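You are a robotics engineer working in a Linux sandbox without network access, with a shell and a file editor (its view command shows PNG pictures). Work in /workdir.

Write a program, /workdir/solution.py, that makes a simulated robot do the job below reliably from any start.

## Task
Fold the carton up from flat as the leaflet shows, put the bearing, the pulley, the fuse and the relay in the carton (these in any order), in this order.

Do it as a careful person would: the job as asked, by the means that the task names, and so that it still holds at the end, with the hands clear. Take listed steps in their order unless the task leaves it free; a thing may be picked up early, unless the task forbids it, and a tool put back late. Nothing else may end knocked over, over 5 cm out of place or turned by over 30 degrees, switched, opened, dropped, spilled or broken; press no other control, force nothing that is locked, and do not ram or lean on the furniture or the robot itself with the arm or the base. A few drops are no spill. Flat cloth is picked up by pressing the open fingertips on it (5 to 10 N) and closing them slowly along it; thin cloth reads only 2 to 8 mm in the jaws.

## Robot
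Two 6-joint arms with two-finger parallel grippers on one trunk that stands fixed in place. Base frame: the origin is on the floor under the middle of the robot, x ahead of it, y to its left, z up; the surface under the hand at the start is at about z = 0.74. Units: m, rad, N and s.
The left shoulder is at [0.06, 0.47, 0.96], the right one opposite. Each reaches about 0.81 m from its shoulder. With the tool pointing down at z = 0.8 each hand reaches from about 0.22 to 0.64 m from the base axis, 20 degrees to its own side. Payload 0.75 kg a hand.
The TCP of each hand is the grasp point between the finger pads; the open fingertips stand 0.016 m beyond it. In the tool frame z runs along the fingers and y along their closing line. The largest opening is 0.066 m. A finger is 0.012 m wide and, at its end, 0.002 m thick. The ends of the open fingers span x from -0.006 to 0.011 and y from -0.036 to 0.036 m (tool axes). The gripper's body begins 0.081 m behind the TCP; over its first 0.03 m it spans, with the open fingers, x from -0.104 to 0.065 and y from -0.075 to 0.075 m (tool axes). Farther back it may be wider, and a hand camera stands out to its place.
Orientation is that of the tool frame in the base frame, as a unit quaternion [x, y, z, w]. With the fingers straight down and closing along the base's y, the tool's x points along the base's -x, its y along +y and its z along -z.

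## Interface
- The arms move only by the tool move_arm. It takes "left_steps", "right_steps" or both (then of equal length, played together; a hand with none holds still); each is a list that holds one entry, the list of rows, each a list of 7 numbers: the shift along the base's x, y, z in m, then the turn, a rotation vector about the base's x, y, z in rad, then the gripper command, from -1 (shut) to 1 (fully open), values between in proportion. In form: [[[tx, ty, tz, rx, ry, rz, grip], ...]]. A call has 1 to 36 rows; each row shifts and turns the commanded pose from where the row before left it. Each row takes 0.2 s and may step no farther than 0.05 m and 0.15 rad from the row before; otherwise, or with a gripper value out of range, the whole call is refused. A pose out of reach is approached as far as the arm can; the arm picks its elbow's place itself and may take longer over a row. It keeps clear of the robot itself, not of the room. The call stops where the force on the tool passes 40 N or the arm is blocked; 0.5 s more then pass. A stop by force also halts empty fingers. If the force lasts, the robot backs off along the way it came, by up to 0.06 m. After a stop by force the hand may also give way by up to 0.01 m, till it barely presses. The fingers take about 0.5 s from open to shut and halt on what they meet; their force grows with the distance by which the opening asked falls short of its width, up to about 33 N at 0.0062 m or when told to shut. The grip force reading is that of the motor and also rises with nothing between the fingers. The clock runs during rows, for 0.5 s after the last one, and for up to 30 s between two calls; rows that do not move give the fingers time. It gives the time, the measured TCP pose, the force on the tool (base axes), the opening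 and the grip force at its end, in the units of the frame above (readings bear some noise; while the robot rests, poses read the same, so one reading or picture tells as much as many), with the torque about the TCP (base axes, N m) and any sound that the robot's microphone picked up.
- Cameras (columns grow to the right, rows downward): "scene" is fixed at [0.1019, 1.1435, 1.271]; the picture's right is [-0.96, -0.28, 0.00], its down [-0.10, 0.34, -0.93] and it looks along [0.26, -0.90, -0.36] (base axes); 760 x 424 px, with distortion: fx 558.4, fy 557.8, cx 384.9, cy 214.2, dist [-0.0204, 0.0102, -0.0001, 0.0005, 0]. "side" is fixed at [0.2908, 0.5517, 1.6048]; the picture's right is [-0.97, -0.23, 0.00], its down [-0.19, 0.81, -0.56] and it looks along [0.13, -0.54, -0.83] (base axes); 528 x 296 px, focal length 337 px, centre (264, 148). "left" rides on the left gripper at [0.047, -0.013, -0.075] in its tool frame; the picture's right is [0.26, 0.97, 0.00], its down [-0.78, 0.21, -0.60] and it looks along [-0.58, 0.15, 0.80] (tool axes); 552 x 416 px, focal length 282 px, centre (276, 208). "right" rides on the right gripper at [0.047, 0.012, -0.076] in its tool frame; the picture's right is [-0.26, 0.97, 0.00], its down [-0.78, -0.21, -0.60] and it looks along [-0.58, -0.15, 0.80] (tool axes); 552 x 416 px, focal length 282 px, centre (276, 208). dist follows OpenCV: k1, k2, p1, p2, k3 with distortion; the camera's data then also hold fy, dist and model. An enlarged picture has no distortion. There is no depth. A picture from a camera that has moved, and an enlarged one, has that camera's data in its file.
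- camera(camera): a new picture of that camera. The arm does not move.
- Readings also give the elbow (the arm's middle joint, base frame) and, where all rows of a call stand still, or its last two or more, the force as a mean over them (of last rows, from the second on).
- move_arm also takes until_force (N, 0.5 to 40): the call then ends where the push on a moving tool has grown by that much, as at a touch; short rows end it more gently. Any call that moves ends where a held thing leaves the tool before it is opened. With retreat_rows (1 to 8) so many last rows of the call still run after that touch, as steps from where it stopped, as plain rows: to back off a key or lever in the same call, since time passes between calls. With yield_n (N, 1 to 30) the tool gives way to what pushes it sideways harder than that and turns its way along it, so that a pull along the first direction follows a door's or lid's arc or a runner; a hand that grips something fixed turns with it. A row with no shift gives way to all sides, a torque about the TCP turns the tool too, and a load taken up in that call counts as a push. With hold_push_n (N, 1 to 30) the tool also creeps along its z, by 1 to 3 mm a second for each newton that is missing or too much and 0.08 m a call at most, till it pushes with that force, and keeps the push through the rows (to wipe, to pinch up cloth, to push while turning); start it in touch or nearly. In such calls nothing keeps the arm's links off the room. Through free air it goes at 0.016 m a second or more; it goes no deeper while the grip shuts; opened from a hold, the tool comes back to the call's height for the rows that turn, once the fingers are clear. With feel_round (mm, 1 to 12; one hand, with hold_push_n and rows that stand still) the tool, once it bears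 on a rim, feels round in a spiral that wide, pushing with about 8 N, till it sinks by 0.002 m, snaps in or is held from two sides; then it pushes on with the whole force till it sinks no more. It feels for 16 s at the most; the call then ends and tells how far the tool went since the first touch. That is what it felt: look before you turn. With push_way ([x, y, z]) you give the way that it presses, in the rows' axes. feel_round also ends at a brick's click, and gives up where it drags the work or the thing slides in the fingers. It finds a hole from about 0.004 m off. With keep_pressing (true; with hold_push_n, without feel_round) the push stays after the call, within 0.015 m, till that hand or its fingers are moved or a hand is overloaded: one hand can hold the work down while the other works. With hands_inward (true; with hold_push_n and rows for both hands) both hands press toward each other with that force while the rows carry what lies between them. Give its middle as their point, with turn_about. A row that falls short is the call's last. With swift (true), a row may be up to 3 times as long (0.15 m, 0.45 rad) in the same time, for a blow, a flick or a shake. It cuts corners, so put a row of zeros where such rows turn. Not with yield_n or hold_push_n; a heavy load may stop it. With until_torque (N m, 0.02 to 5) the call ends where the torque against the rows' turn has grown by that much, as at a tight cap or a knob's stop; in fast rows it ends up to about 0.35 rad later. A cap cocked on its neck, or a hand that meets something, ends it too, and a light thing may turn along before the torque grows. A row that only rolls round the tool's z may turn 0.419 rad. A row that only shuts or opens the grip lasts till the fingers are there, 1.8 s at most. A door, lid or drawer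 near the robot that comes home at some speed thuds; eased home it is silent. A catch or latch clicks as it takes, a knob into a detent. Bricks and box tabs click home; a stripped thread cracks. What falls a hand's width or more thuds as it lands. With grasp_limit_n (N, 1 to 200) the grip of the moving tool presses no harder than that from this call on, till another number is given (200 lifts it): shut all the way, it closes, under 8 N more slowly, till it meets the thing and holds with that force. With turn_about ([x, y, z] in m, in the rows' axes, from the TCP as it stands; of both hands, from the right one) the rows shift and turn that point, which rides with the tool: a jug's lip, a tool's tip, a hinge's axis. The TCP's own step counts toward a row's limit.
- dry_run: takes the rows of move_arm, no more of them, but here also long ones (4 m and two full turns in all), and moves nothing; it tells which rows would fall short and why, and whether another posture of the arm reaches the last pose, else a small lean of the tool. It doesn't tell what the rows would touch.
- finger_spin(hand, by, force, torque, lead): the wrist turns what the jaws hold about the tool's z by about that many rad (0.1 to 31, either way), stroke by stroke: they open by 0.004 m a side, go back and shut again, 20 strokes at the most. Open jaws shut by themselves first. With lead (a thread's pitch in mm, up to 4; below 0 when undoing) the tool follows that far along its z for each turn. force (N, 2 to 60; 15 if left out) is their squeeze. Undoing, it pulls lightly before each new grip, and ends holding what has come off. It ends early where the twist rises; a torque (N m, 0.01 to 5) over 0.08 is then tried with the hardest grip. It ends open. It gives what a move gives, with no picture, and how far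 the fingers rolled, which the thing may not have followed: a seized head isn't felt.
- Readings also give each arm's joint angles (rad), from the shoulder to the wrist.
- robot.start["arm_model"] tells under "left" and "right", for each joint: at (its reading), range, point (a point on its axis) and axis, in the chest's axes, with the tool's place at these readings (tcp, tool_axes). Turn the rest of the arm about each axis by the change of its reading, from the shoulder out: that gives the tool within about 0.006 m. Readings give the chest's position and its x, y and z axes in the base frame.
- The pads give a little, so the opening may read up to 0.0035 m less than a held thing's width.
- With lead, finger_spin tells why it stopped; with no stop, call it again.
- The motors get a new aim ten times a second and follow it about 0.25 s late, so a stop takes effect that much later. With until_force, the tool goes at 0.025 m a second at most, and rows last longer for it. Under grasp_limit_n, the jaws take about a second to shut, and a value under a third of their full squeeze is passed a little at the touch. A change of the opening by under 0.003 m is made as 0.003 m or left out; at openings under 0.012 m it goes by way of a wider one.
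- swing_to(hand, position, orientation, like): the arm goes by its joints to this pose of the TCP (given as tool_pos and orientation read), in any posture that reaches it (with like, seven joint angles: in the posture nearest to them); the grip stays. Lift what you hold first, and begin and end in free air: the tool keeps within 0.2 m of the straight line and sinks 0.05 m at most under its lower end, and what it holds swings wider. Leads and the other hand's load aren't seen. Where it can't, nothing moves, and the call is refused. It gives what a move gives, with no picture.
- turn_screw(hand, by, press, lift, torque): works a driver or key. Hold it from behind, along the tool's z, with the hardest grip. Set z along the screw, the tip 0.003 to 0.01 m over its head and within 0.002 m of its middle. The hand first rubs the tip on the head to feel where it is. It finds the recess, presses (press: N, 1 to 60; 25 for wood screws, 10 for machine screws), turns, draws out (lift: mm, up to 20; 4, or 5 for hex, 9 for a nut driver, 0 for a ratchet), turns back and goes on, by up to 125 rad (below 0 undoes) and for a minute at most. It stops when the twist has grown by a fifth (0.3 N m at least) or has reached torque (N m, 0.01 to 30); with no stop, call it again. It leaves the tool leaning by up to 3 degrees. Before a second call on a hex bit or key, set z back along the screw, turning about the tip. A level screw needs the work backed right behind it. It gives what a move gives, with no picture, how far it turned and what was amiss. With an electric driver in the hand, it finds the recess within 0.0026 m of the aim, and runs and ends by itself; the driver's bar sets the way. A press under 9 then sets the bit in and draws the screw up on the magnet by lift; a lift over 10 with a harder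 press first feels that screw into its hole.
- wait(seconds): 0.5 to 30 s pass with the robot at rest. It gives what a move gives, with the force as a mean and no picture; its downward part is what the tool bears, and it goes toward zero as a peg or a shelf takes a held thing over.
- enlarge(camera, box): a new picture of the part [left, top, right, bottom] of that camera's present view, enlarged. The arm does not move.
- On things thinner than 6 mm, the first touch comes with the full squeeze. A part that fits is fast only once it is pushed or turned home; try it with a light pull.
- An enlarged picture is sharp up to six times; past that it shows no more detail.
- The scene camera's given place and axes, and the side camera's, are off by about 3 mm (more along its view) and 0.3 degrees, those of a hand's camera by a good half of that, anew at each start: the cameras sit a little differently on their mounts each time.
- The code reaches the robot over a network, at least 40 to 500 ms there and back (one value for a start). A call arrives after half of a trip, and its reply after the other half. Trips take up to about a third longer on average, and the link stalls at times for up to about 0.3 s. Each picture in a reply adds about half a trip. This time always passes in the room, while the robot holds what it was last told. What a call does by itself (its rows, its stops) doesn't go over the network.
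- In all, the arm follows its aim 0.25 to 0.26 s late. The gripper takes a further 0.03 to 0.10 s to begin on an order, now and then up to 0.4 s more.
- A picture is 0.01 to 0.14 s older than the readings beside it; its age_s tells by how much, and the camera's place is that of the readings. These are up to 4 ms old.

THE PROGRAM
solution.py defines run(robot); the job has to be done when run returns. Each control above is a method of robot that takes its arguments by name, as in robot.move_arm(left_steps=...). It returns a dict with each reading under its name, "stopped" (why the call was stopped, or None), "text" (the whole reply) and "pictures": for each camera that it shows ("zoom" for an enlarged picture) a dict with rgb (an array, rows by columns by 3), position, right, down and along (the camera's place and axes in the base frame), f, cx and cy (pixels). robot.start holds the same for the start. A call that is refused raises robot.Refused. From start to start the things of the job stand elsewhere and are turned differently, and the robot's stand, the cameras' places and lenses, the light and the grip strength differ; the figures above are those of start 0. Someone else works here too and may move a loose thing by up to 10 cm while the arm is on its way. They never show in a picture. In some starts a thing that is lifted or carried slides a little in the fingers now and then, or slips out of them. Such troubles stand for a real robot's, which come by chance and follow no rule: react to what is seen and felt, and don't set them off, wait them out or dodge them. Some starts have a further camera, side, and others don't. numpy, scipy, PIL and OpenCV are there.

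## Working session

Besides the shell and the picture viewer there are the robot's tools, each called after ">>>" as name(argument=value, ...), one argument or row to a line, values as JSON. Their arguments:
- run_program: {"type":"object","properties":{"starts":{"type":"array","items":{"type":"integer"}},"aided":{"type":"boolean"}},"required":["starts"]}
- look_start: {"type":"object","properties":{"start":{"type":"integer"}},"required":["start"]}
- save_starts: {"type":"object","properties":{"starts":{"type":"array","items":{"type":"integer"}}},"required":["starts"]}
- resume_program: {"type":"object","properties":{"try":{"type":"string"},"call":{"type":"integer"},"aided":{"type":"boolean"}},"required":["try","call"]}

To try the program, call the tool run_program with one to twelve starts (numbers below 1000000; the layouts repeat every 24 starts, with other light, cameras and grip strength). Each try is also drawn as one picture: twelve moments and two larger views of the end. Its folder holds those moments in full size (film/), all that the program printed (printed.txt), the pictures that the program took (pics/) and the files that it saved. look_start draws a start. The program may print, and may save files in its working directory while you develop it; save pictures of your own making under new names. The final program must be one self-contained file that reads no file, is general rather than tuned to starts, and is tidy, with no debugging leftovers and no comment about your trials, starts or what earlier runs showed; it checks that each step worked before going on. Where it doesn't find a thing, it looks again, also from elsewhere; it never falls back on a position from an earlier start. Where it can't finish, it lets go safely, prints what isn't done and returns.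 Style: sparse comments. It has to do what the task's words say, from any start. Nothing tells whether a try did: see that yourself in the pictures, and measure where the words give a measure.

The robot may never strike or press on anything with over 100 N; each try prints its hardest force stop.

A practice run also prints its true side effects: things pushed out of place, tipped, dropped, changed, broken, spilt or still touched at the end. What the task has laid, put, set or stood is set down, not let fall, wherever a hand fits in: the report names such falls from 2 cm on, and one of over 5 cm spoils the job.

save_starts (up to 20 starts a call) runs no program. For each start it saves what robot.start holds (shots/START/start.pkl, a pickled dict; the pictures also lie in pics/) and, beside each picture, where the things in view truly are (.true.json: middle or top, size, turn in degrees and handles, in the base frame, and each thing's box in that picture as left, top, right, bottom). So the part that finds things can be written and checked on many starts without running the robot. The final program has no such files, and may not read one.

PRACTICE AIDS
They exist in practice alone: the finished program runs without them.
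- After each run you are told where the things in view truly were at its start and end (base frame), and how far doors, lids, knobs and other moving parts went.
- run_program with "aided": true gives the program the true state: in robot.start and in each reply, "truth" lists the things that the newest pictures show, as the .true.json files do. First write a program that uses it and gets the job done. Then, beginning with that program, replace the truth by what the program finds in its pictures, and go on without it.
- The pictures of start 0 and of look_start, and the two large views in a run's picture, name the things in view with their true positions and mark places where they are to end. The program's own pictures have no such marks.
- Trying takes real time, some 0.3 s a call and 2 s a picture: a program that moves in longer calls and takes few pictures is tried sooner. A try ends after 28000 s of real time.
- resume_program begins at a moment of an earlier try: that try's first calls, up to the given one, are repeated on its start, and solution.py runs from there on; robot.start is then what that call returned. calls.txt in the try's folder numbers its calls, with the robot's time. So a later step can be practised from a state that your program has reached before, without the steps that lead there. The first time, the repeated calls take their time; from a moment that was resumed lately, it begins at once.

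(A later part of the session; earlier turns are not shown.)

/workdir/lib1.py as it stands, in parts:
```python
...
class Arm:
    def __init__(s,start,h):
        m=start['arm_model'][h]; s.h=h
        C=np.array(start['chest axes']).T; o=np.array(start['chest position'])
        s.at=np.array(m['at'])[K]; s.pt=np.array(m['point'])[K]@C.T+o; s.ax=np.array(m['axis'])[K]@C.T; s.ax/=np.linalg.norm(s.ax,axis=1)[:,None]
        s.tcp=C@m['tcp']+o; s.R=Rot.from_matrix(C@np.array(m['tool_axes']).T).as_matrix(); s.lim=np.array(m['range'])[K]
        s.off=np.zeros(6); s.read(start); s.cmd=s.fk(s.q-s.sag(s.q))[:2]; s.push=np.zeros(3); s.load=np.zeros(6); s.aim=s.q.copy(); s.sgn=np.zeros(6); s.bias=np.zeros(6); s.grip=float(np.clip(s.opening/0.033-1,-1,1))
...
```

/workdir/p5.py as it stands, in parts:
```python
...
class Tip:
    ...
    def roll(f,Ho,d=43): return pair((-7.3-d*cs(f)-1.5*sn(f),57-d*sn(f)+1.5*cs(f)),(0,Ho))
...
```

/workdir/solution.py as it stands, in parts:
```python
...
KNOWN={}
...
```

```bash
mkdir -p /workdir/src /workdir/old && cd /workdir && mv e[0-9]*.py t[0-9].py p[1-4].py lib0.py old/
cat > src/a_base.py <<'P'
"""Folds a roll-end tray carton from its flat blank and puts four parts in it."""
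import itertools
import re

import cv2
import numpy as np
from scipy.ndimage import map_coordinates
from scipy.optimize import least_squares
from scipy.spatial.transform import Rotation

X, Y, Z = np.eye(3)
NONE = np.zeros(3)
TABLE = 0.74
OPEN = 0.066


class Setback(Exception):
    """A step did not go as planned."""


def sin(degrees):
    return np.sin(np.radians(degrees))


def cos(degrees):
    return np.cos(np.radians(degrees))


def tan(degrees):
    return np.tan(np.radians(degrees))


def norm(vector):
    return float(np.linalg.norm(vector))


def unit(vector):
    return np.asarray(vector, float) / max(norm(vector), 1e-9)


def turn(vector):
    return Rotation.from_rotvec(vector).as_matrix()


def turn_of(matrix):
    return Rotation.from_matrix(matrix).as_rotvec()


def tool_axes(along, closing):
    z = unit(along)
    y = unit(closing - (closing @ z) * z)
    return np.column_stack([np.cross(y, z), y, z])


def fingertip(axes, width, finger):
    """From the TCP to the end of the finger on the side of the vector `finger`, or to the middle."""
    side = 0 if finger is None else np.sign(axes[:, 1] @ finger)
    return axes @ [0.003, side * width / 2, 0.016]


def tip_at(point, axes, width, finger=None):
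    return point - fingertip(axes, width, finger), axes, width


STAY = (None, None, None)


class Arm:
    """Kinematics of one arm, and commands that allow for its soft, sticky joints."""

    JOINTS = [0, 1, 3, 4, 5, 6]
    STICTION = np.array([0.0027, 0.013, 0.006, 0.004, 0.004, 0.004])
    STIFFNESS = np.array([90, 250, 270, 60, 90, 10.0])
    SAG = np.array([0, 2.0, 1.6, 2.5, 6, 0]) / 1000
    MOST_LOAD = np.array([0.05, 0.012, 0.012, 0.02, 0.02, 0.02])

    def __init__(self, start, name):
        model = start["arm_model"][name]
        chest, origin = np.array(start["chest axes"]).T, np.array(start["chest position"])
        self.name, self.side = name, 1 if name == "right" else -1
        self.home = np.array(model["at"])[self.JOINTS]
        self.limits = np.array(model["range"])[self.JOINTS]
        self.points = np.array(model["point"])[self.JOINTS] @ chest.T + origin
        self.axes = np.array([unit(chest @ model["axis"][j]) for j in self.JOINTS])
        self.tcp = chest @ model["tcp"] + origin
        self.tool = Rotation.from_matrix(chest @ np.array(model["tool_axes"]).T).as_matrix()
        self.offset, self.mount = np.zeros(6), np.zeros(6)
        self.bias, self.load, self.heading = np.zeros(6), np.zeros(6), np.zeros(6)
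        self.push = NONE
        self.read(start)
        self.aim, self.width = self.q.copy(), OPEN
        self.command = self.forward(self.q - self.sag(self.q))[:2]

    def read(self, reply):
        position = np.array(reply[self.name + "_tool_pos"])
        axes = Rotation.from_quat(reply[self.name + "_orientation"]).as_matrix()
        self.reading = position, axes
        self.opening = reply[self.name + "_opening"]
        self.force = np.array(reply[self.name + "_ft_force"])
        # The pose reads finer than the joint angles do.
        q = np.array(reply[self.name + "_joint angles"])[self.JOINTS]
        p, r, jacobian, _ = self.forward(q)
        weight = np.repeat([1e4, 1e3], 3)
        a, miss = jacobian * weight[:, None], np.r_[position - p, turn_of(axes @ r.T)] * weight
        self.q = q + np.linalg.solve(a.T @ a + np.eye(6) / 0.002 ** 2, a.T @ miss)

    def forward(self, q):
        r, t, axes, points = np.eye(3), NONE, [], []
        for axis, point, step in zip(self.axes, self.points, turn(self.axes * (q - self.home)[:, None])):
            axes.append(r @ axis)
            points.append(r @ point + t)
            r, t = r @ step, t + r @ (point - step @ point)
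        p, axes, points = r @ self.tcp + t, np.array(axes), np.array(points)
        return p, r @ self.tool, np.vstack([np.cross(axes, p - points).T, axes.T]), points

    def inverse(self, position, axes, q):
        weight = np.repeat([1, 0.2], 3)
        for _ in range(60):
            p, r, jacobian, _ = self.forward(q + self.offset)
            a, miss = jacobian * weight[:, None], np.r_[position - p, turn_of(axes @ r.T)] * weight
            if norm(miss) < 1e-4:
                break
            step = np.linalg.solve(a.T @ a + 1e-4 * np.eye(6), a.T @ miss)
            q = np.clip(q + step / max(1, abs(step).max() / 0.3), *self.limits.T)
        if norm(miss) > 1e-3:
            raise Setback(f"the {self.name} hand does not reach {np.round(position, 2)}")
        return q

    def sag(self, q):
        p, r, jacobian, points = self.forward(q)
        torque = np.zeros(6)
        for mass, centre, n in (0.8, points[1:3].mean(0), 2), (0.9, points[3], 3), (0.9, p - 0.11 * r[:, 2], 6):
            torque[:n] += np.sum(jacobian[3:].T[:n] * np.cross(centre - points[:n], -9.81 * mass * Z), 1)
        return torque * self.SAG

    def pose(self):
        return self.forward(self.q + self.offset)[:2]

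    def target(self):
        return self.forward(self.aim + self.offset)[:2]

    def tip(self, finger=None):
        position, axes = self.pose()
        return position + fingertip(axes, self.opening, finger)

    def stretch(self, position, axes):
        """Distance from the shoulder to the wrist at this pose of the tool."""
        return norm(position - 0.2 * axes[:, 2] - self.points[1])

    def plan(self, way, step, swing):
        """Joint angles and openings along straight lines through (position, axes, width); None keeps one."""
        (p, r), q, width, stations = self.target(), self.aim, self.width, []
        for position, axes, wanted in way:
            position, axes = p if position is None else position, r if axes is None else axes
            width, twist = width if wanted is None else wanted, turn_of(axes @ r.T)
            n = max(1, int(np.ceil(max(norm(position - p) / step, norm(twist) / swing) - 1e-6)))
            for t in np.arange(1, n + 1) / n:
                q = self.inverse(p + t * (position - p), turn(t * twist) @ r, q)
                stations.append((q, width))
            p, r = position, axes
        return stations

    def commands(self, stations):
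        """The poses to ask for so that the arm comes to the stations and pushes with self.push there."""
        last, poses = self.aim.copy(), []
        for q, _ in stations:
            moved = abs(q - last) > 0.0015
            self.heading[moved], last[moved] = np.sign(q - last)[moved], q[moved]
            lead = self.STICTION * self.heading + self.forward(q)[2][:3].T @ self.push / self.STIFFNESS
            poses.append(self.forward(q + lead + self.bias + self.load - self.sag(q))[:2])
        return poses
P
cat > src/b_vision.py <<'P'


class View:
    """A picture with its camera, and its pixels sorted into card (1), table (-1) and the rest (0)."""

    def __init__(self, picture, arm=None):
        self.picture, self.arm = picture, arm
        self.position = np.array(picture["position"])
        self.axes = np.column_stack([picture["right"], picture["down"], picture["along"]])
        if arm:
            position, axes = arm.reading
            self.q, self.on_tool = arm.q.copy(), (axes.T @ (self.position - position), axes.T @ self.axes)
            self.place(arm.offset, arm.mount)
        self.rgb = cv2.GaussianBlur(picture["rgb"].astype(np.float32), (0, 0), 0.8)
        red, blue, self.light = self.rgb[..., 0], self.rgb[..., 2], self.rgb.max(2)
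        self.warmth = red - blue
        chroma = cv2.GaussianBlur(self.warmth / (red + blue + 10), (0, 0), 0.7)
        lit = chroma[self.light > 55]
        cool = lit[lit < np.percentile(lit, 3) + 0.1]
        self.chroma = chroma - min(np.median(cool), -0.03)
        self.kind = ((self.chroma > 0.28) & (self.light > 40)) - ((self.chroma < 0.13) & (self.light > 35)) * 1.0

    def place(self, offset, mount):
        position, axes = self.arm.forward(self.q + offset)[:2]
        self.position = position + axes @ (self.on_tool[0] + mount[:3])
        self.axes = axes @ turn(mount[3:]) @ self.on_tool[1]

    def project(self, points):
        c, local = self.picture, (points - self.position) @ self.axes
        depth = np.maximum(local[..., 2], 0.01)
        x, y = local[..., 0] / depth, local[..., 1] / depth
        if "dist" in c:
            k1, k2, p1, p2, k3 = c["dist"]
            r = np.minimum(x * x + y * y, 1.5)
            gain = 1 + r * (k1 + r * (k2 + r * k3))
            x, y = x * gain + 2 * p1 * x * y + p2 * (r + 2 * x * x), y * gain + 2 * p2 * x * y + p1 * (r + 2 * y * y)
        return np.stack([c["cx"] + c["f"] * x, c["cy"] + c.get("fy", c["f"]) * y], -1) - 0.5

    @staticmethod
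    def sample(image, pixels, order=0, outside=0.0):
        return map_coordinates(image, [pixels[..., 1], pixels[..., 0]], order=order, cval=outside)

    def kind_at(self, points):
        return self.sample(self.kind, self.project(points))

    def cover(self, polygons):
        mask = np.zeros(self.light.shape, np.uint8)
        for corners in polygons:
            cv2.fillPoly(mask, [np.clip(self.project(corners), -4000, 4000).round().astype(np.int32)], 1)
        return mask


# The blank's own axes: u along it to the robot's right, v across it away from the robot.
THICK = 0.003
WALL_AT, WALL = 0.077, 0.057
EAR_AT, EAR = 0.1147, 0.0718
END_AT, END, END_TOP, FLAP_EDGE = 0.118, 0.0573, 0.0073, 0.238
SIDES = (-1, 1)


def blank_panels():
    """name: (parent, a point of the crease, its axis, outline), lengths in mm."""
    def both(half):
        return half + [(u, -v) for u, v in half[::-1]]

    panels = {"base": (None, (0, 0), Z, both([(-118, 77), (118, 77)]))}
    for sv in SIDES:
        panels["wall", sv] = ("base", (0, 77 * sv), sv * X,
                              np.array([(-114.7, 77), (-114.7, 133.8), (114.7, 133.8), (114.7, 77)]) * (1, sv))
        for su in SIDES:
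            ear = [(114.7, 78.5), (114.7, 131.8), (162, 129), (186.5, 116.5), (186.5, 83), (182, 78.5)]
            panels["ear", su, sv] = (("wall", sv), (114.7 * su, 0), -su * Y, np.array(ear) * (su, sv))
    for su in SIDES:
        parent = "base"
        inner = [(182.6, 72.7), (238, 70.3), (238, 54), (241, 53), (241, 27), (238, 26)]
        for name, half in (("outer", [(118, 78.5), (175.3, 78.5)]), ("top", [(175.3, 73), (182.6, 72.7)]),
                           ("inner", inner)):
            panels[name, su] = (parent, (half[0][0] * su, 0), -su * Y, np.array(both(half)) * (su, 1))
            parent = name, su
    return panels


class Carton:
    """The carton's pose and crease angles (m and degrees), fitted to its outline in pictures."""

    PANELS = blank_panels()
    POSE = {"x": 1.0, "y": 1.0, "yaw": 300.0}

    def __init__(self):
        self.state = dict.fromkeys(["x", "y", "yaw", "z", "roll", "pitch"] + list(self.PANELS), 0.0)
        self.corners = [np.c_[np.array(p[3]) / 1000, np.zeros(len(p[3]))] for p in self.PANELS.values()]
        marks = []
        for index, corners in enumerate(self.corners):
            following = np.roll(corners, -1, 0)
            sense = np.sign(np.cross(corners, following)[:, 2].sum())
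            for a, b in zip(corners, following):
                n = int(norm(b - a) / 0.005) if norm(b - a) > 0.008 else 0
                marks += [(index, a + (k + 0.5) / n * (b - a), sense * np.cross(unit(b - a), Z)) for k in range(n)]
        self.panel, self.marks, self.outward = map(np.array, zip(*marks))

    def __getitem__(self, key):
        return self.state[key]

    @property
    def u(self):
        return np.array([sin(self["yaw"]), -cos(self["yaw"]), 0])

    @property
    def v(self):
        return np.cross(Z, self.u)

    def point(self, u, v, height):
        return np.array([self["x"], self["y"], TABLE + height]) + u * self.u + v * self.v

    def local(self, point):
        shift = point - self.point(0, 0, 0)
        return np.array([shift @ self.u, shift @ self.v, shift[2]])

    def frames(self, state):
        frames = {None: (turn(np.radians([state["roll"], state["pitch"], 0])) @ turn(np.radians(state["yaw"] - 90) * Z),
                         np.array([state["x"], state["y"], TABLE + THICK / 2 + state["z"]]))}
        folds = turn([np.radians(state[name]) * panel[2] for name, panel in self.PANELS.items()])
        for fold, (name, (parent, crease, _, _)) in zip(folds, self.PANELS.items()):
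            (r, t), crease = frames[parent], np.array([*crease, 0]) / 1000
            frames[name] = r @ fold, t + r @ (crease - fold @ crease)
        return tuple(map(np.array, zip(*list(frames.values())[1:])))

    def polygons(self, state):
        return [corners @ r.T + t for corners, r, t in zip(self.corners, *self.frames(state))]

    def placed(self, state, panel, points):
        r, t = self.frames(state)
        return np.einsum("nij,nj->ni", r[panel], points) + t[panel]

    def probes(self, state, margin, every=1):
        """Points just inside and just outside the panels' edges."""
        panel, marks, out = self.panel[::every], self.marks[::every], self.outward[::every] * margin
        return self.placed(state, np.r_[panel, panel], np.r_[marks - out, marks + out]).reshape(2, -1, 3)

    @staticmethod
    def support(views, probes):
        total = 0
        for view in views:
            inside, outside = view.kind_at(probes)
            total = total + (np.minimum(inside, 0) + (inside > 0) * (outside < 0)).sum(-1)
        return total

    def search_pose(self, views, state, reach, swing, step):
        shifts = np.array([(x, y, 0) for x, y in itertools.product(np.arange(-reach, reach + 1e-6, step), repeat=2)])
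        best = -np.inf, state
        for yaw in state["yaw"] + np.linspace(-swing, swing, 2 * int(np.ceil(swing / step / 300)) + 1):
            probes = self.probes({**state, "yaw": yaw}, step, 2)
            score = self.support(views, probes[:, None] + shifts[:, None]) - np.linalg.norm(shifts, axis=1) * 20
            x, y, _ = shifts[score.argmax()]
            if score.max() > best[0]:
                best = score.max(), {**state, "x": state["x"] + x, "y": state["y"] + y, "yaw": yaw}
        return best[1]

    def search_creases(self, views, state, ranges):
        grids = [np.arange(low, high + 1, 5) for low, high in ranges.values()]
        trials = [{**state, **dict(zip(ranges, angles))} for angles in itertools.product(*grids)]
        score = self.support(views, np.stack([self.probes(trial, 0.004) for trial in trials], 1))
        return trials[np.argmax(score - [sum(abs(t[k] - state[k]) for k in ranges) / 100 for t in trials])]

    def find_edges(self, view, state, reach):
        """Matches for the outline's marks: panel, point on it, pixel, normal. Also the count in clear view."""
        r = self.frames(state)[0][self.panel]
        middle, out = self.placed(state, self.panel, self.marks), np.einsum("nij,nj->ni", r, self.outward)
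        facing = np.sign(np.sum(r[..., 2] * (view.position - middle), 1))
        cut_seen = np.sum(out * (view.position - middle), 1) > 0
        rise = (facing * np.where(cut_seen, 0.3, 1) * THICK / 2)[:, None]
        points = middle + rise * r[..., 2]
        pixels = view.project(points)
        along = view.project(points + 1e-3 * np.cross(r[..., 2], out)) - pixels
        normal = along[:, ::-1] * (1, -1) / np.maximum(np.linalg.norm(along, axis=1, keepdims=True), 1e-6)
        normal *= np.sign(np.sum(normal * (view.project(points + 1e-3 * out) - pixels), 1))[:, None]
        outline = view.sample(view.cover(self.polygons(state)), pixels + 3 * normal, outside=1) == 0
        shifts = np.arange(-reach, reach + 0.1, 0.25)

        def profile(image, shift, order=0):
            return view.sample(image, pixels[:, None] + (shifts + shift)[:, None] * normal[:, None], order)

        drop = profile(view.warmth, -1, 1) - profile(view.warmth, 1, 1)
        drop *= (profile(view.kind, -3) > 0) & (profile(view.kind, 4.5) < 0)
        best = (drop * np.exp(-0.5 * (shifts / reach) ** 2)).argmax(1)
        good = outline & (drop.max(1) > 8) & (best > 0) & (best < len(shifts) - 1)
        clear = outline & (view.sample(view.kind, pixels - 3 * normal) * view.sample(view.kind, pixels + 4 * normal) != 0)
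        matches = self.panel, self.marks + rise * Z, pixels + shifts[best, None] * normal, normal
        return [m[good] for m in matches], int((clear | good).sum())

    def misfit(self, view, state, matches):
        panel, points, pixels, normal = matches
        return np.sum((view.project(self.placed(state, panel, points)) - pixels) * normal, 1)

    def refine(self, views, state, freedom, reaches):
        """The best state, with each key of `freedom` held about that near to where it is; matches; their share."""
        start, scale = np.array([state[key] for key in freedom]), np.array(list(freedom.values()))
        size = np.array([0.001 if key in ("x", "y", "z") else 1.0 for key in freedom])

        def changed(step):
            return {**state, **dict(zip(freedom, start + step * size))}

        def errors(step):
            now = changed(step)
            return np.concatenate([self.misfit(v, now, m) for v, (m, _) in zip(views, found)])

        step = np.zeros(len(start))
        for reach in reaches:
            found = [self.find_edges(view, changed(step), reach) for view in views]
            for _ in range(3):
                miss = errors(step)
                slope = np.array([errors(step + 0.05 * e) - miss for e in np.eye(len(step))]).T / 0.05
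                weight, prior = 0.15 / (1 + (miss / max(0.7, reach / 5)) ** 2), (size / scale) ** 2
                step = step - np.linalg.solve((slope.T * weight) @ slope + np.diag(prior),
                                              (slope.T * weight) @ miss + prior * step)
        close = int((abs(errors(step)) < 1.5).sum())
        return changed(step), [m for m, _ in found], close / max(60, sum(n for _, n in found))
P
cat > dv.py <<'P'
import pickle,json,glob,time,sys
exec(''.join(open(f).read() for f in sorted(glob.glob('/workdir/src/[a-z]_*.py'))))
def draw(C,view,state,matches=None):
    im=view.picture['rgb'][...,::-1].copy()
    for p in C.polygons(state): cv2.polylines(im,[np.clip(view.project(p)*8,-3e4,3e4).round().astype(np.int32)],True,(0,0,255),1,cv2.LINE_AA,3)
    if matches is not None:
        for p in matches[2]: cv2.circle(im,tuple(int(round(x)) for x in p),1,(0,255,0),-1)
    return im
def mont(ims,cols=4,w=400,out='v/a.png'):
    ims=[cv2.resize(i,(w,int(i.shape[0]*w/i.shape[1])),interpolation=cv2.INTER_AREA) for i in ims]; H=max(i.shape[0] for i in ims)
    ims=[np.pad(i,((0,H-i.shape[0]),(0,0),(0,0))) for i in ims]; ims+=[ims[0]*0]*(-len(ims)%cols)
    cv2.imwrite('/workdir/'+out,np.vstack([np.hstack(ims[i:i+cols]) for i in range(0,len(ims),cols)]))
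np.set_printoptions(suppress=True,linewidth=170,precision=2)
P
cat > s2.py <<'P'
from dv import *
ims=[]
for s in range(24):
    st=pickle.load(open(f'shots/{s}/start.pkl','rb')); t0=time.time()
    T=[t for t in json.load(open(f'shots/{s}/pics/000_scene.true.json'))['things'] if t['name']=='carton'][0]
    C=Carton(); sv=View(st['pictures']['scene'])
    S=C.search_pose([sv],{**C.state,'x':.45},.2,90,.02); S=C.search_pose([sv],S,.024,8,.008)
    S,m,q=C.refine([sv],S,C.POSE,(5,3,2))
    row='%2d %5.0f %5.0f %5.1f q%.2f t%.1f'%(s,(S['x']-T['centre'][0])*1e3,(S['y']-T['centre'][1])*1e3,(S['yaw']-T['yaw'])%180-90,q,time.time()-t0)
    for h in('left','right'):
        a=Arm(st,h); v=View(st['pictures'][h],a); t0=time.time()
        S2=C.search_pose([v],S,.07,12,.01); S2,m,q=C.refine([v],S2,{**C.POSE,'z':.02,'roll':5,'pitch':5},(24,16,10,6,4,3))
        row+=' | n%3d q%.2f '%(len(m[0][0]),q)+str(np.array([(S2[k]-S[k])*(1e3 if len(k)==1 else 1) for k in('x','y','z','yaw','roll','pitch')]).round().astype(int))+' t%.1f'%(time.time()-t0)
        if q<.85: ims.append(draw(C,v,S2,m[0]))
    print(row)
if ims: mont(ims[:12])
P
python3 s2.py
```

```text
 0     2     3  -0.0 q1.00 t1.8 | n 97 q0.98 [ -8 -11   3  -1  -1   1] t0.4 | n 95 q0.99 [-3  3  6 -2  1 -1] t0.4
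 1     0     4  -0.1 q0.99 t2.3 | n157 q0.99 [  1 -12   6   0  -2  -1] t0.5 | n168 q0.98 [ 7  2 11  2 -1 -3] t0.4
 2    -2    -0   0.5 q0.99 t2.3 | n141 q0.99 [-18 -21   3   1  -4   3] t0.5 | n177 q1.00 [-2  2  0  0  0  0] t0.5
 3    -0    -2  -0.5 q0.98 t2.6 | n107 q0.99 [-9  7  1  0  0  1] t0.5 | n146 q0.97 [ 3 12  6  1  0 -2] t0.6
 4    -7   -14   0.2 q1.00 t2.0 | n101 q0.97 [-26  22  -6  -1   0   4] t0.3 | n124 q0.98 [16  6  1 -3 -1 -1] t0.3
 5    -6    10  -0.8 q0.99 t2.0 | n139 q0.96 [ -8 -28   5   1  -3   1] t0.5 | n207 q0.98 [ 14 -39  -3  -4  -1   0] t0.3
 6    -3     0   0.3 q0.99 t2.1 | n165 q0.96 [12 -1  0 -4  2 -3] t0.5 | n175 q0.99 [-5 16  3  2  1 -1] t0.3
 7    -2    18   0.3 q0.95 t1.9 | n105 q0.98 [ 10 -13   0   1   1  -1] t0.3 | n137 q0.96 [ -5 -20   0   3  -1  -1] t0.3
 8    -5    -7   0.9 q1.00 t1.6 | n110 q0.99 [14  8  3 -2  1 -3] t0.4 | n 87 q0.99 [-8 27  2 -2  2  0] t0.3
 9     0     5   0.0 q0.98 t2.1 | n106 q0.98 [11 10 -1  2  2 -1] t0.4 | n183 q0.98 [  6 -10   7  -1   0  -1] t0.4
10    -3    -8   0.0 q0.97 t1.5 | n 92 q0.97 [ -1  21 -10  -4   2  -2] t0.3 | n 94 q0.98 [ 8  9  9  1  0 -1] t0.4
11    -2     3  -0.0 q1.00 t2.1 | n160 q0.98 [16  0  7 -1  2 -3] t0.5 | n213 q0.99 [ 15 -10  11   0  -1  -3] t0.5
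12     0     3  -0.0 q0.98 t2.7 | n109 q0.98 [-17 -18   0  -1  -2   1] t0.5 | n149 q0.99 [  6 -13  -2   0  -1  -1] t0.4
13     4    -3   0.1 q0.98 t2.1 | n151 q0.98 [-4  2  2  1  0 -1] t0.5 | n167 q0.99 [ 10 -11   5   2  -3  -3] t0.5
14     1    -1  -0.7 q1.00 t1.6 | n 84 q0.96 [-11  23   5  -3  -1  -2] t0.2 | n111 q0.99 [-21  12   9   1   3   2] t0.3
15     6    -4  -0.2 q0.98 t2.3 | n 69 q1.00 [-10   4   2  -2   0  -2] t0.2 | n159 q0.99 [-9 -6 -3  0 -1  0] t0.4
16     7     0   0.2 q0.96 t2.4 | n174 q0.98 [-17  -6   1   1  -1   1] t0.5 | n 62 q0.98 [-21   3   1   0   1   0] t0.4
17    -6   -10   0.5 q0.90 t1.7 | n151 q0.98 [13 12  1  3  0  0] t0.3 | n 93 q0.97 [-6 10 -5  0  1  1] t0.3
18     0     5  -0.3 q0.97 t2.4 | n 93 q0.99 [21  4  0  5  1 -1] t0.4 | n 98 q0.99 [-22   5   0   2   2   2] t0.2
19    -3     3  -0.2 q1.00 t1.7 | n 74 q0.99 [  5 -11   2  -2  -1   0] t0.3 | n 88 q0.97 [ 2 -4 -1  1  0 -2] t0.2
20    -1    -2   0.1 q0.96 t2.2 | n117 q0.99 [-16   3  -4  -1  -1   3] t0.4 | n 71 q0.99 [ 19 -16   5  -1  -1  -1] t0.5
21     2   -11  -0.6 q0.92 t2.6 | n119 q0.99 [-13  17   0   0  -1   2] t0.3 | n 67 q1.00 [ 4  7  1 -1  0  0] t0.3
22    -1     6   0.0 q0.99 t2.4 | n 92 q0.97 [ 9 12 -7 -1  3 -1] t0.4 | n 97 q0.98 [ -4 -13   2   1  -1   0] t0.5
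23    -0     6  -0.3 q0.99 t2.1 | n132 q0.99 [ 6 10 -4  2  2  0] t0.5 | n100 q0.98 [ -8 -12   0  -4   1   2] t0.5
```

```bash
cd /workdir && cat > src/c_robot.py <<'P'


def sidewise(arm, u, lean, tilt=0):
    """Fingers down and closing across the carton; the hand leans out to its own end, and by tilt away from the robot."""
    v = np.cross(Z, u)
    return tool_axes(-Z - arm.side * tan(lean) * u - tan(tilt) / cos(lean) * v, -arm.side * v)


def endwise(arm, u, lean, tilt=0):
    """As sidewise, but closing along the carton."""
    return tool_axes(-Z - arm.side * tan(lean) * u - tan(tilt) * np.cross(Z, u), -u)


def aimed_at(point, axes, distance, width=OPEN):
    """The pose from which the hand's camera sees the point clear of the fingers."""
    return point - axes @ (distance * unit([-0.22, 0, 0.97]) + [0.047, 0, -0.075]), axes, width


class Rig:
    """Both arms and their cameras."""

    def __init__(self, robot):
        self.robot = robot
        self.left, self.right = self.arms = Arm(robot.start, "left"), Arm(robot.start, "right")
        self.clicks = 0

    def other(self, arm):
        return self.left if arm is self.right else self.right

    def take(self, reply):
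        for arm in self.arms:
            arm.read(reply)
        self.clicks += sum(line.count("click") for line in reply["text"].split("\n") if line.startswith("heard"))
        return reply

    def view(self, arm):
        return View(self.take(self.robot.camera(camera=arm.name))["pictures"][arm.name], arm)

    def move(self, ways, step=0.035, swing=0.12, free=False, carrying=False, **options):
        """Moves each arm of `ways` along its way. In free air the arms learn how far they miss."""
        before = {arm: arm.q.copy() for arm in ways}
        plans = {arm: arm.plan(way, step, swing) for arm, way in ways.items()}
        length = max(map(len, plans.values()))
        plans = {arm: plan + plan[-1:] * (length - len(plan)) for arm, plan in plans.items()}
        poses = {arm: arm.commands(plan) for arm, plan in plans.items()}
        done = 0
        while done < length:
            done = self.send(plans, poses, done, carrying, options)
        for arm in ways if free else ():
            moved = abs(arm.q - before[arm]) > 0.002
            arm.bias += np.clip(arm.aim - arm.q, -0.012, 0.012) * np.where(moved, 0.5, 0.7)

    def send(self, plans, poses, first, carrying, options):
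        """Plays as many stations from `first` on as one call takes; gives the next one to play."""
        rows, stations = {arm: [] for arm in plans}, []
        for index in range(first, len(next(iter(plans.values())))):
            steps = {arm: np.r_[poses[arm][index][0] - arm.command[0], turn_of(poses[arm][index][1] @ arm.command[1].T)]
                     for arm in plans}
            n = int(np.ceil(max(max(norm(s[:3]) / 0.049, norm(s[3:]) / 0.148, 0.1) for s in steps.values())))
            if len(stations) + n > 36:
                break
            stations += [index] * n
            for arm, step in steps.items():
                arm.command, (arm.aim, arm.width) = poses[arm][index], plans[arm][index]
                rows[arm] += [[*map(float, step / n), float(np.clip(2 * arm.width / OPEN - 1, -1, 1))]] * n
        try:
            reply = self.take(self.robot.move_arm(**{arm.name + "_steps": [rows[arm]] for arm in rows}, **options))
        except self.robot.Refused as refusal:
            raise Setback(f"a move was refused: {refusal}")
        reason = reply["stopped"]
        if not reason:
            return stations[-1] + 1
        row = re.search(r"row (\d+)", reason)
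        reached = stations[min(int(row.group(1)), len(stations)) - 1] if row else first
        for arm in self.arms:
            if arm in plans or arm.name in reason:
                arm.command, arm.aim = arm.reading, arm.q.copy()
                arm.width = plans[arm][reached][1] if arm in plans else arm.width
        # Card that brushes both fingers passes for a held thing.
        if "left the tool" in reason and not carrying:
            return reached
        raise Setback(reason.split(";")[0])

    def settle(self, arm, tolerance=0.0015):
        for _ in range(3):
            if norm(arm.pose()[0] - arm.target()[0]) < tolerance:
                break
            self.move({arm: [STAY]}, free=True)

    def touch_down(self, spots, finger=None):
        """Lowers each arm's fingertip from just above its spot until it stands, and keeps it there."""
        last, moving = {arm: arm.tip(finger)[2] for arm in spots}, dict(spots)
        for depth in np.arange(0, 0.0151, 0.0025):
            self.move({arm: [tip_at(spot - depth * Z, arm.target()[1], arm.width, finger)]
                       for arm, spot in moving.items()}, step=0.005)
            for arm in list(moving):
                height, last[arm] = last[arm], arm.tip(finger)[2]
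                lag = arm.pose()[0][2] - arm.target()[0][2]
                if lag > 0.005 or (depth and height - last[arm] < 0.0009):
                    position, axes = arm.target()
                    arm.aim = arm.inverse(position + lag * Z, axes, arm.aim)
                    del moving[arm]
            if not moving:
                return
        raise Setback("a fingertip found nothing to stand on")


class Sighting:
    """Where one hand's camera saw the flat blank, in the camera's own axes."""

    def __init__(self, carton, view, state, matches):
        (axes, *_), (origin, *_) = carton.frames(state)
        self.view, self.mark = view, matches[1].mean(0)
        self.seen = view.axes.T @ (origin + axes @ self.mark - view.position), view.axes.T @ axes

    def misfit(self, axes, origin):
        view = self.view
        return np.r_[(view.position + view.axes @ self.seen[0] - origin - axes @ self.mark) / 0.001,
                     turn_of(view.axes @ self.seen[1] @ axes.T) / np.radians(0.35)]


def calibrate(arms, carton, sightings):
    """Finds the joints' zero errors, the cameras' seats and the blank's pose that agree with all sightings."""
    spread = np.tile([0.05] * 6 + [0.0015] * 3 + [0.003] * 3, len(arms))

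    def errors(guess):
        state = {**carton.state, **dict(zip(carton.POSE, guess[:3] * [0.01, 0.01, 1] + pose))}
        (axes, *_), (origin, *_) = carton.frames(state)
        for arm, values in zip(arms, (guess[3:] * spread).reshape(-1, 12)):
            arm.offset, arm.mount = values[:6], values[6:]
        for s in sightings:
            s.view.place(s.view.arm.offset, s.view.arm.mount)
        return state, np.array([s.misfit(axes, origin) for s in sightings])

    pose = np.array([carton[key] for key in carton.POSE])
    fit = least_squares(lambda guess: np.r_[errors(guess)[1].ravel(), guess[3:], guess[:3] / 3],
                        np.zeros(3 + len(spread)), loss="soft_l1", f_scale=2, diff_step=None, x_scale=1.0)
    carton.state, misses = errors(fit.x)
    return np.linalg.norm(misses, axis=1)
P
cat > dev0.py <<'P'


# ---- dev shim
import pickle,time
LOG=open('log.txt','w'); RECS=[]; TRACE=[]; KNOWN={}; CALLS=[0]
def log(*a):
    print(*[np.round(x,4).tolist() if isinstance(x,(np.ndarray,list,tuple,float,np.floating)) else x for x in a],file=LOG,flush=True)
def mm(x): return np.round(np.asarray(x)*1000).astype(int).tolist()
_take=Rig.take
def take(s,r):
    CALLS[0]+=1; KNOWN.update({t['name']:t for t in r.get('truth',[])}); s.last=r; _take(s,r)
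    if r['stopped']: log('STOP',CALLS[0],r['stopped'])
    ex=[l for l in r['text'].split('\n') if l.startswith('heard')]
    if ex: log('  TXT',CALLS[0],*ex)
    for a in s.arms: TRACE.append((a.name,r['t'],a.command,a.aim.copy(),a.q.copy(),a.heading.copy(),a.bias.copy(),np.array(a.push),np.r_[a.force,r[a.name+'_wrist_torque']]))
    return r
Rig.take=take
_view=Rig.view
def view(s,arm):
    v=_view(s,arm); RECS.append(dict(n=CALLS[0],h=arm.name,pic=v.picture,q=arm.q.copy(),reading=arm.reading,off=arm.offset.copy(),mount=arm.mount.copy(),truth=dict(KNOWN),opening=arm.opening)); return v
Rig.view=view
def save(robot):
    pickle.dump(dict(start=robot.start,recs=RECS,trace=TRACE),open('recs.pkl','wb'))
P
cat > x1.py <<'P'
def run(robot):
    rig=Rig(robot); C=Carton(); KNOWN.update({t['name']:t for t in robot.start.get('truth',[])})
    try:
        sv=View(robot.start['pictures']['scene'])
        S=C.search_pose([sv],{**C.state,'x':.45},.2,90,.02); S=C.search_pose([sv],S,.024,8,.008); C.state=C.refine([sv],S,C.POSE,(5,3,2))[0]
        sight=[]
        def see(v):
            S=C.search_pose([v],C.state,.07,12,.01); S,m,q=C.refine([v],S,{**C.POSE,'z':.02,'roll':5,'pitch':5},(24,16,10,6,4,3))
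            log(v.arm.name,len(m[0][0]),round(q,2))
            if q>.8 and len(m[0][0])>60: sight.append(Sighting(C,v,S,m[0]))
        for a in rig.arms: see(View(robot.start['pictures'][a.name],a))
        calibrate(rig.arms,C,sight)
        def end(a,U=.17):
            p=C.point(a.side*U,0,0); p[0]=min(p[0],.47); p[1]=-a.side*max(-a.side*p[1],.14); return p
        u=-Y
        for f in (lambda a:aimed_at(np.array([.33,-a.side*.33,TABLE]),endwise(a,u,0),.33,0),lambda a:aimed_at(np.array([.58,-a.side*.33,TABLE]),endwise(a,u,0,-22),.35,0),
                  lambda a:aimed_at(end(a),endwise(a,u,40),.24),lambda a:aimed_at(end(a)-.06*X,endwise(a,u,12),.21),lambda a:aimed_at(end(a),sidewise(a,u,25),.25),lambda a:aimed_at(end(a),sidewise(a,u,12),.19)):
            rig.move({a:[f(a),STAY] for a in rig.arms},free=True)
            for a in rig.arms: see(rig.view(a))
            log('cal',calibrate(rig.arms,C,sight).round(1),mm([C['x'],C['y']]),round(C['yaw'],1))
        for a in rig.arms:
            rig.move({a:[aimed_at(np.array([.42,a.side*.06,TABLE]),sidewise(a,u,30),.24),STAY]},free=True); see(rig.view(a))
            rig.move({a:[aimed_at(end(a),sidewise(a,u,20),.25)]},free=True)
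        log('cal',calibrate(rig.arms,C,sight).round(1),mm([C['x'],C['y']]),round(C['yaw'],1))
        for a in rig.arms: log(np.degrees(a.offset).round(1),mm(a.mount[:3]))
        for names in(('bearing','fuse'),('pulley','relay')):
            ways={}
            for a,n in zip(rig.arms,names):
                p=np.array(KNOWN[n]['centre']); d=unit((p-a.points[1])*[1,1,0]); far=norm((p-a.points[1])[:2]); t=np.clip((far-.5)*200,0,35)
                ways[a]=[aimed_at(p,tool_axes(-Z+tan(t)*d,np.cross(Z,d)),.19),STAY]
            rig.move(ways,free=True)
            for a in rig.arms: rig.view(a)
    finally: save(robot)
P
cat src/[a-c]_*.py dev0.py x1.py > solution.py
```

```text
(no output)
```

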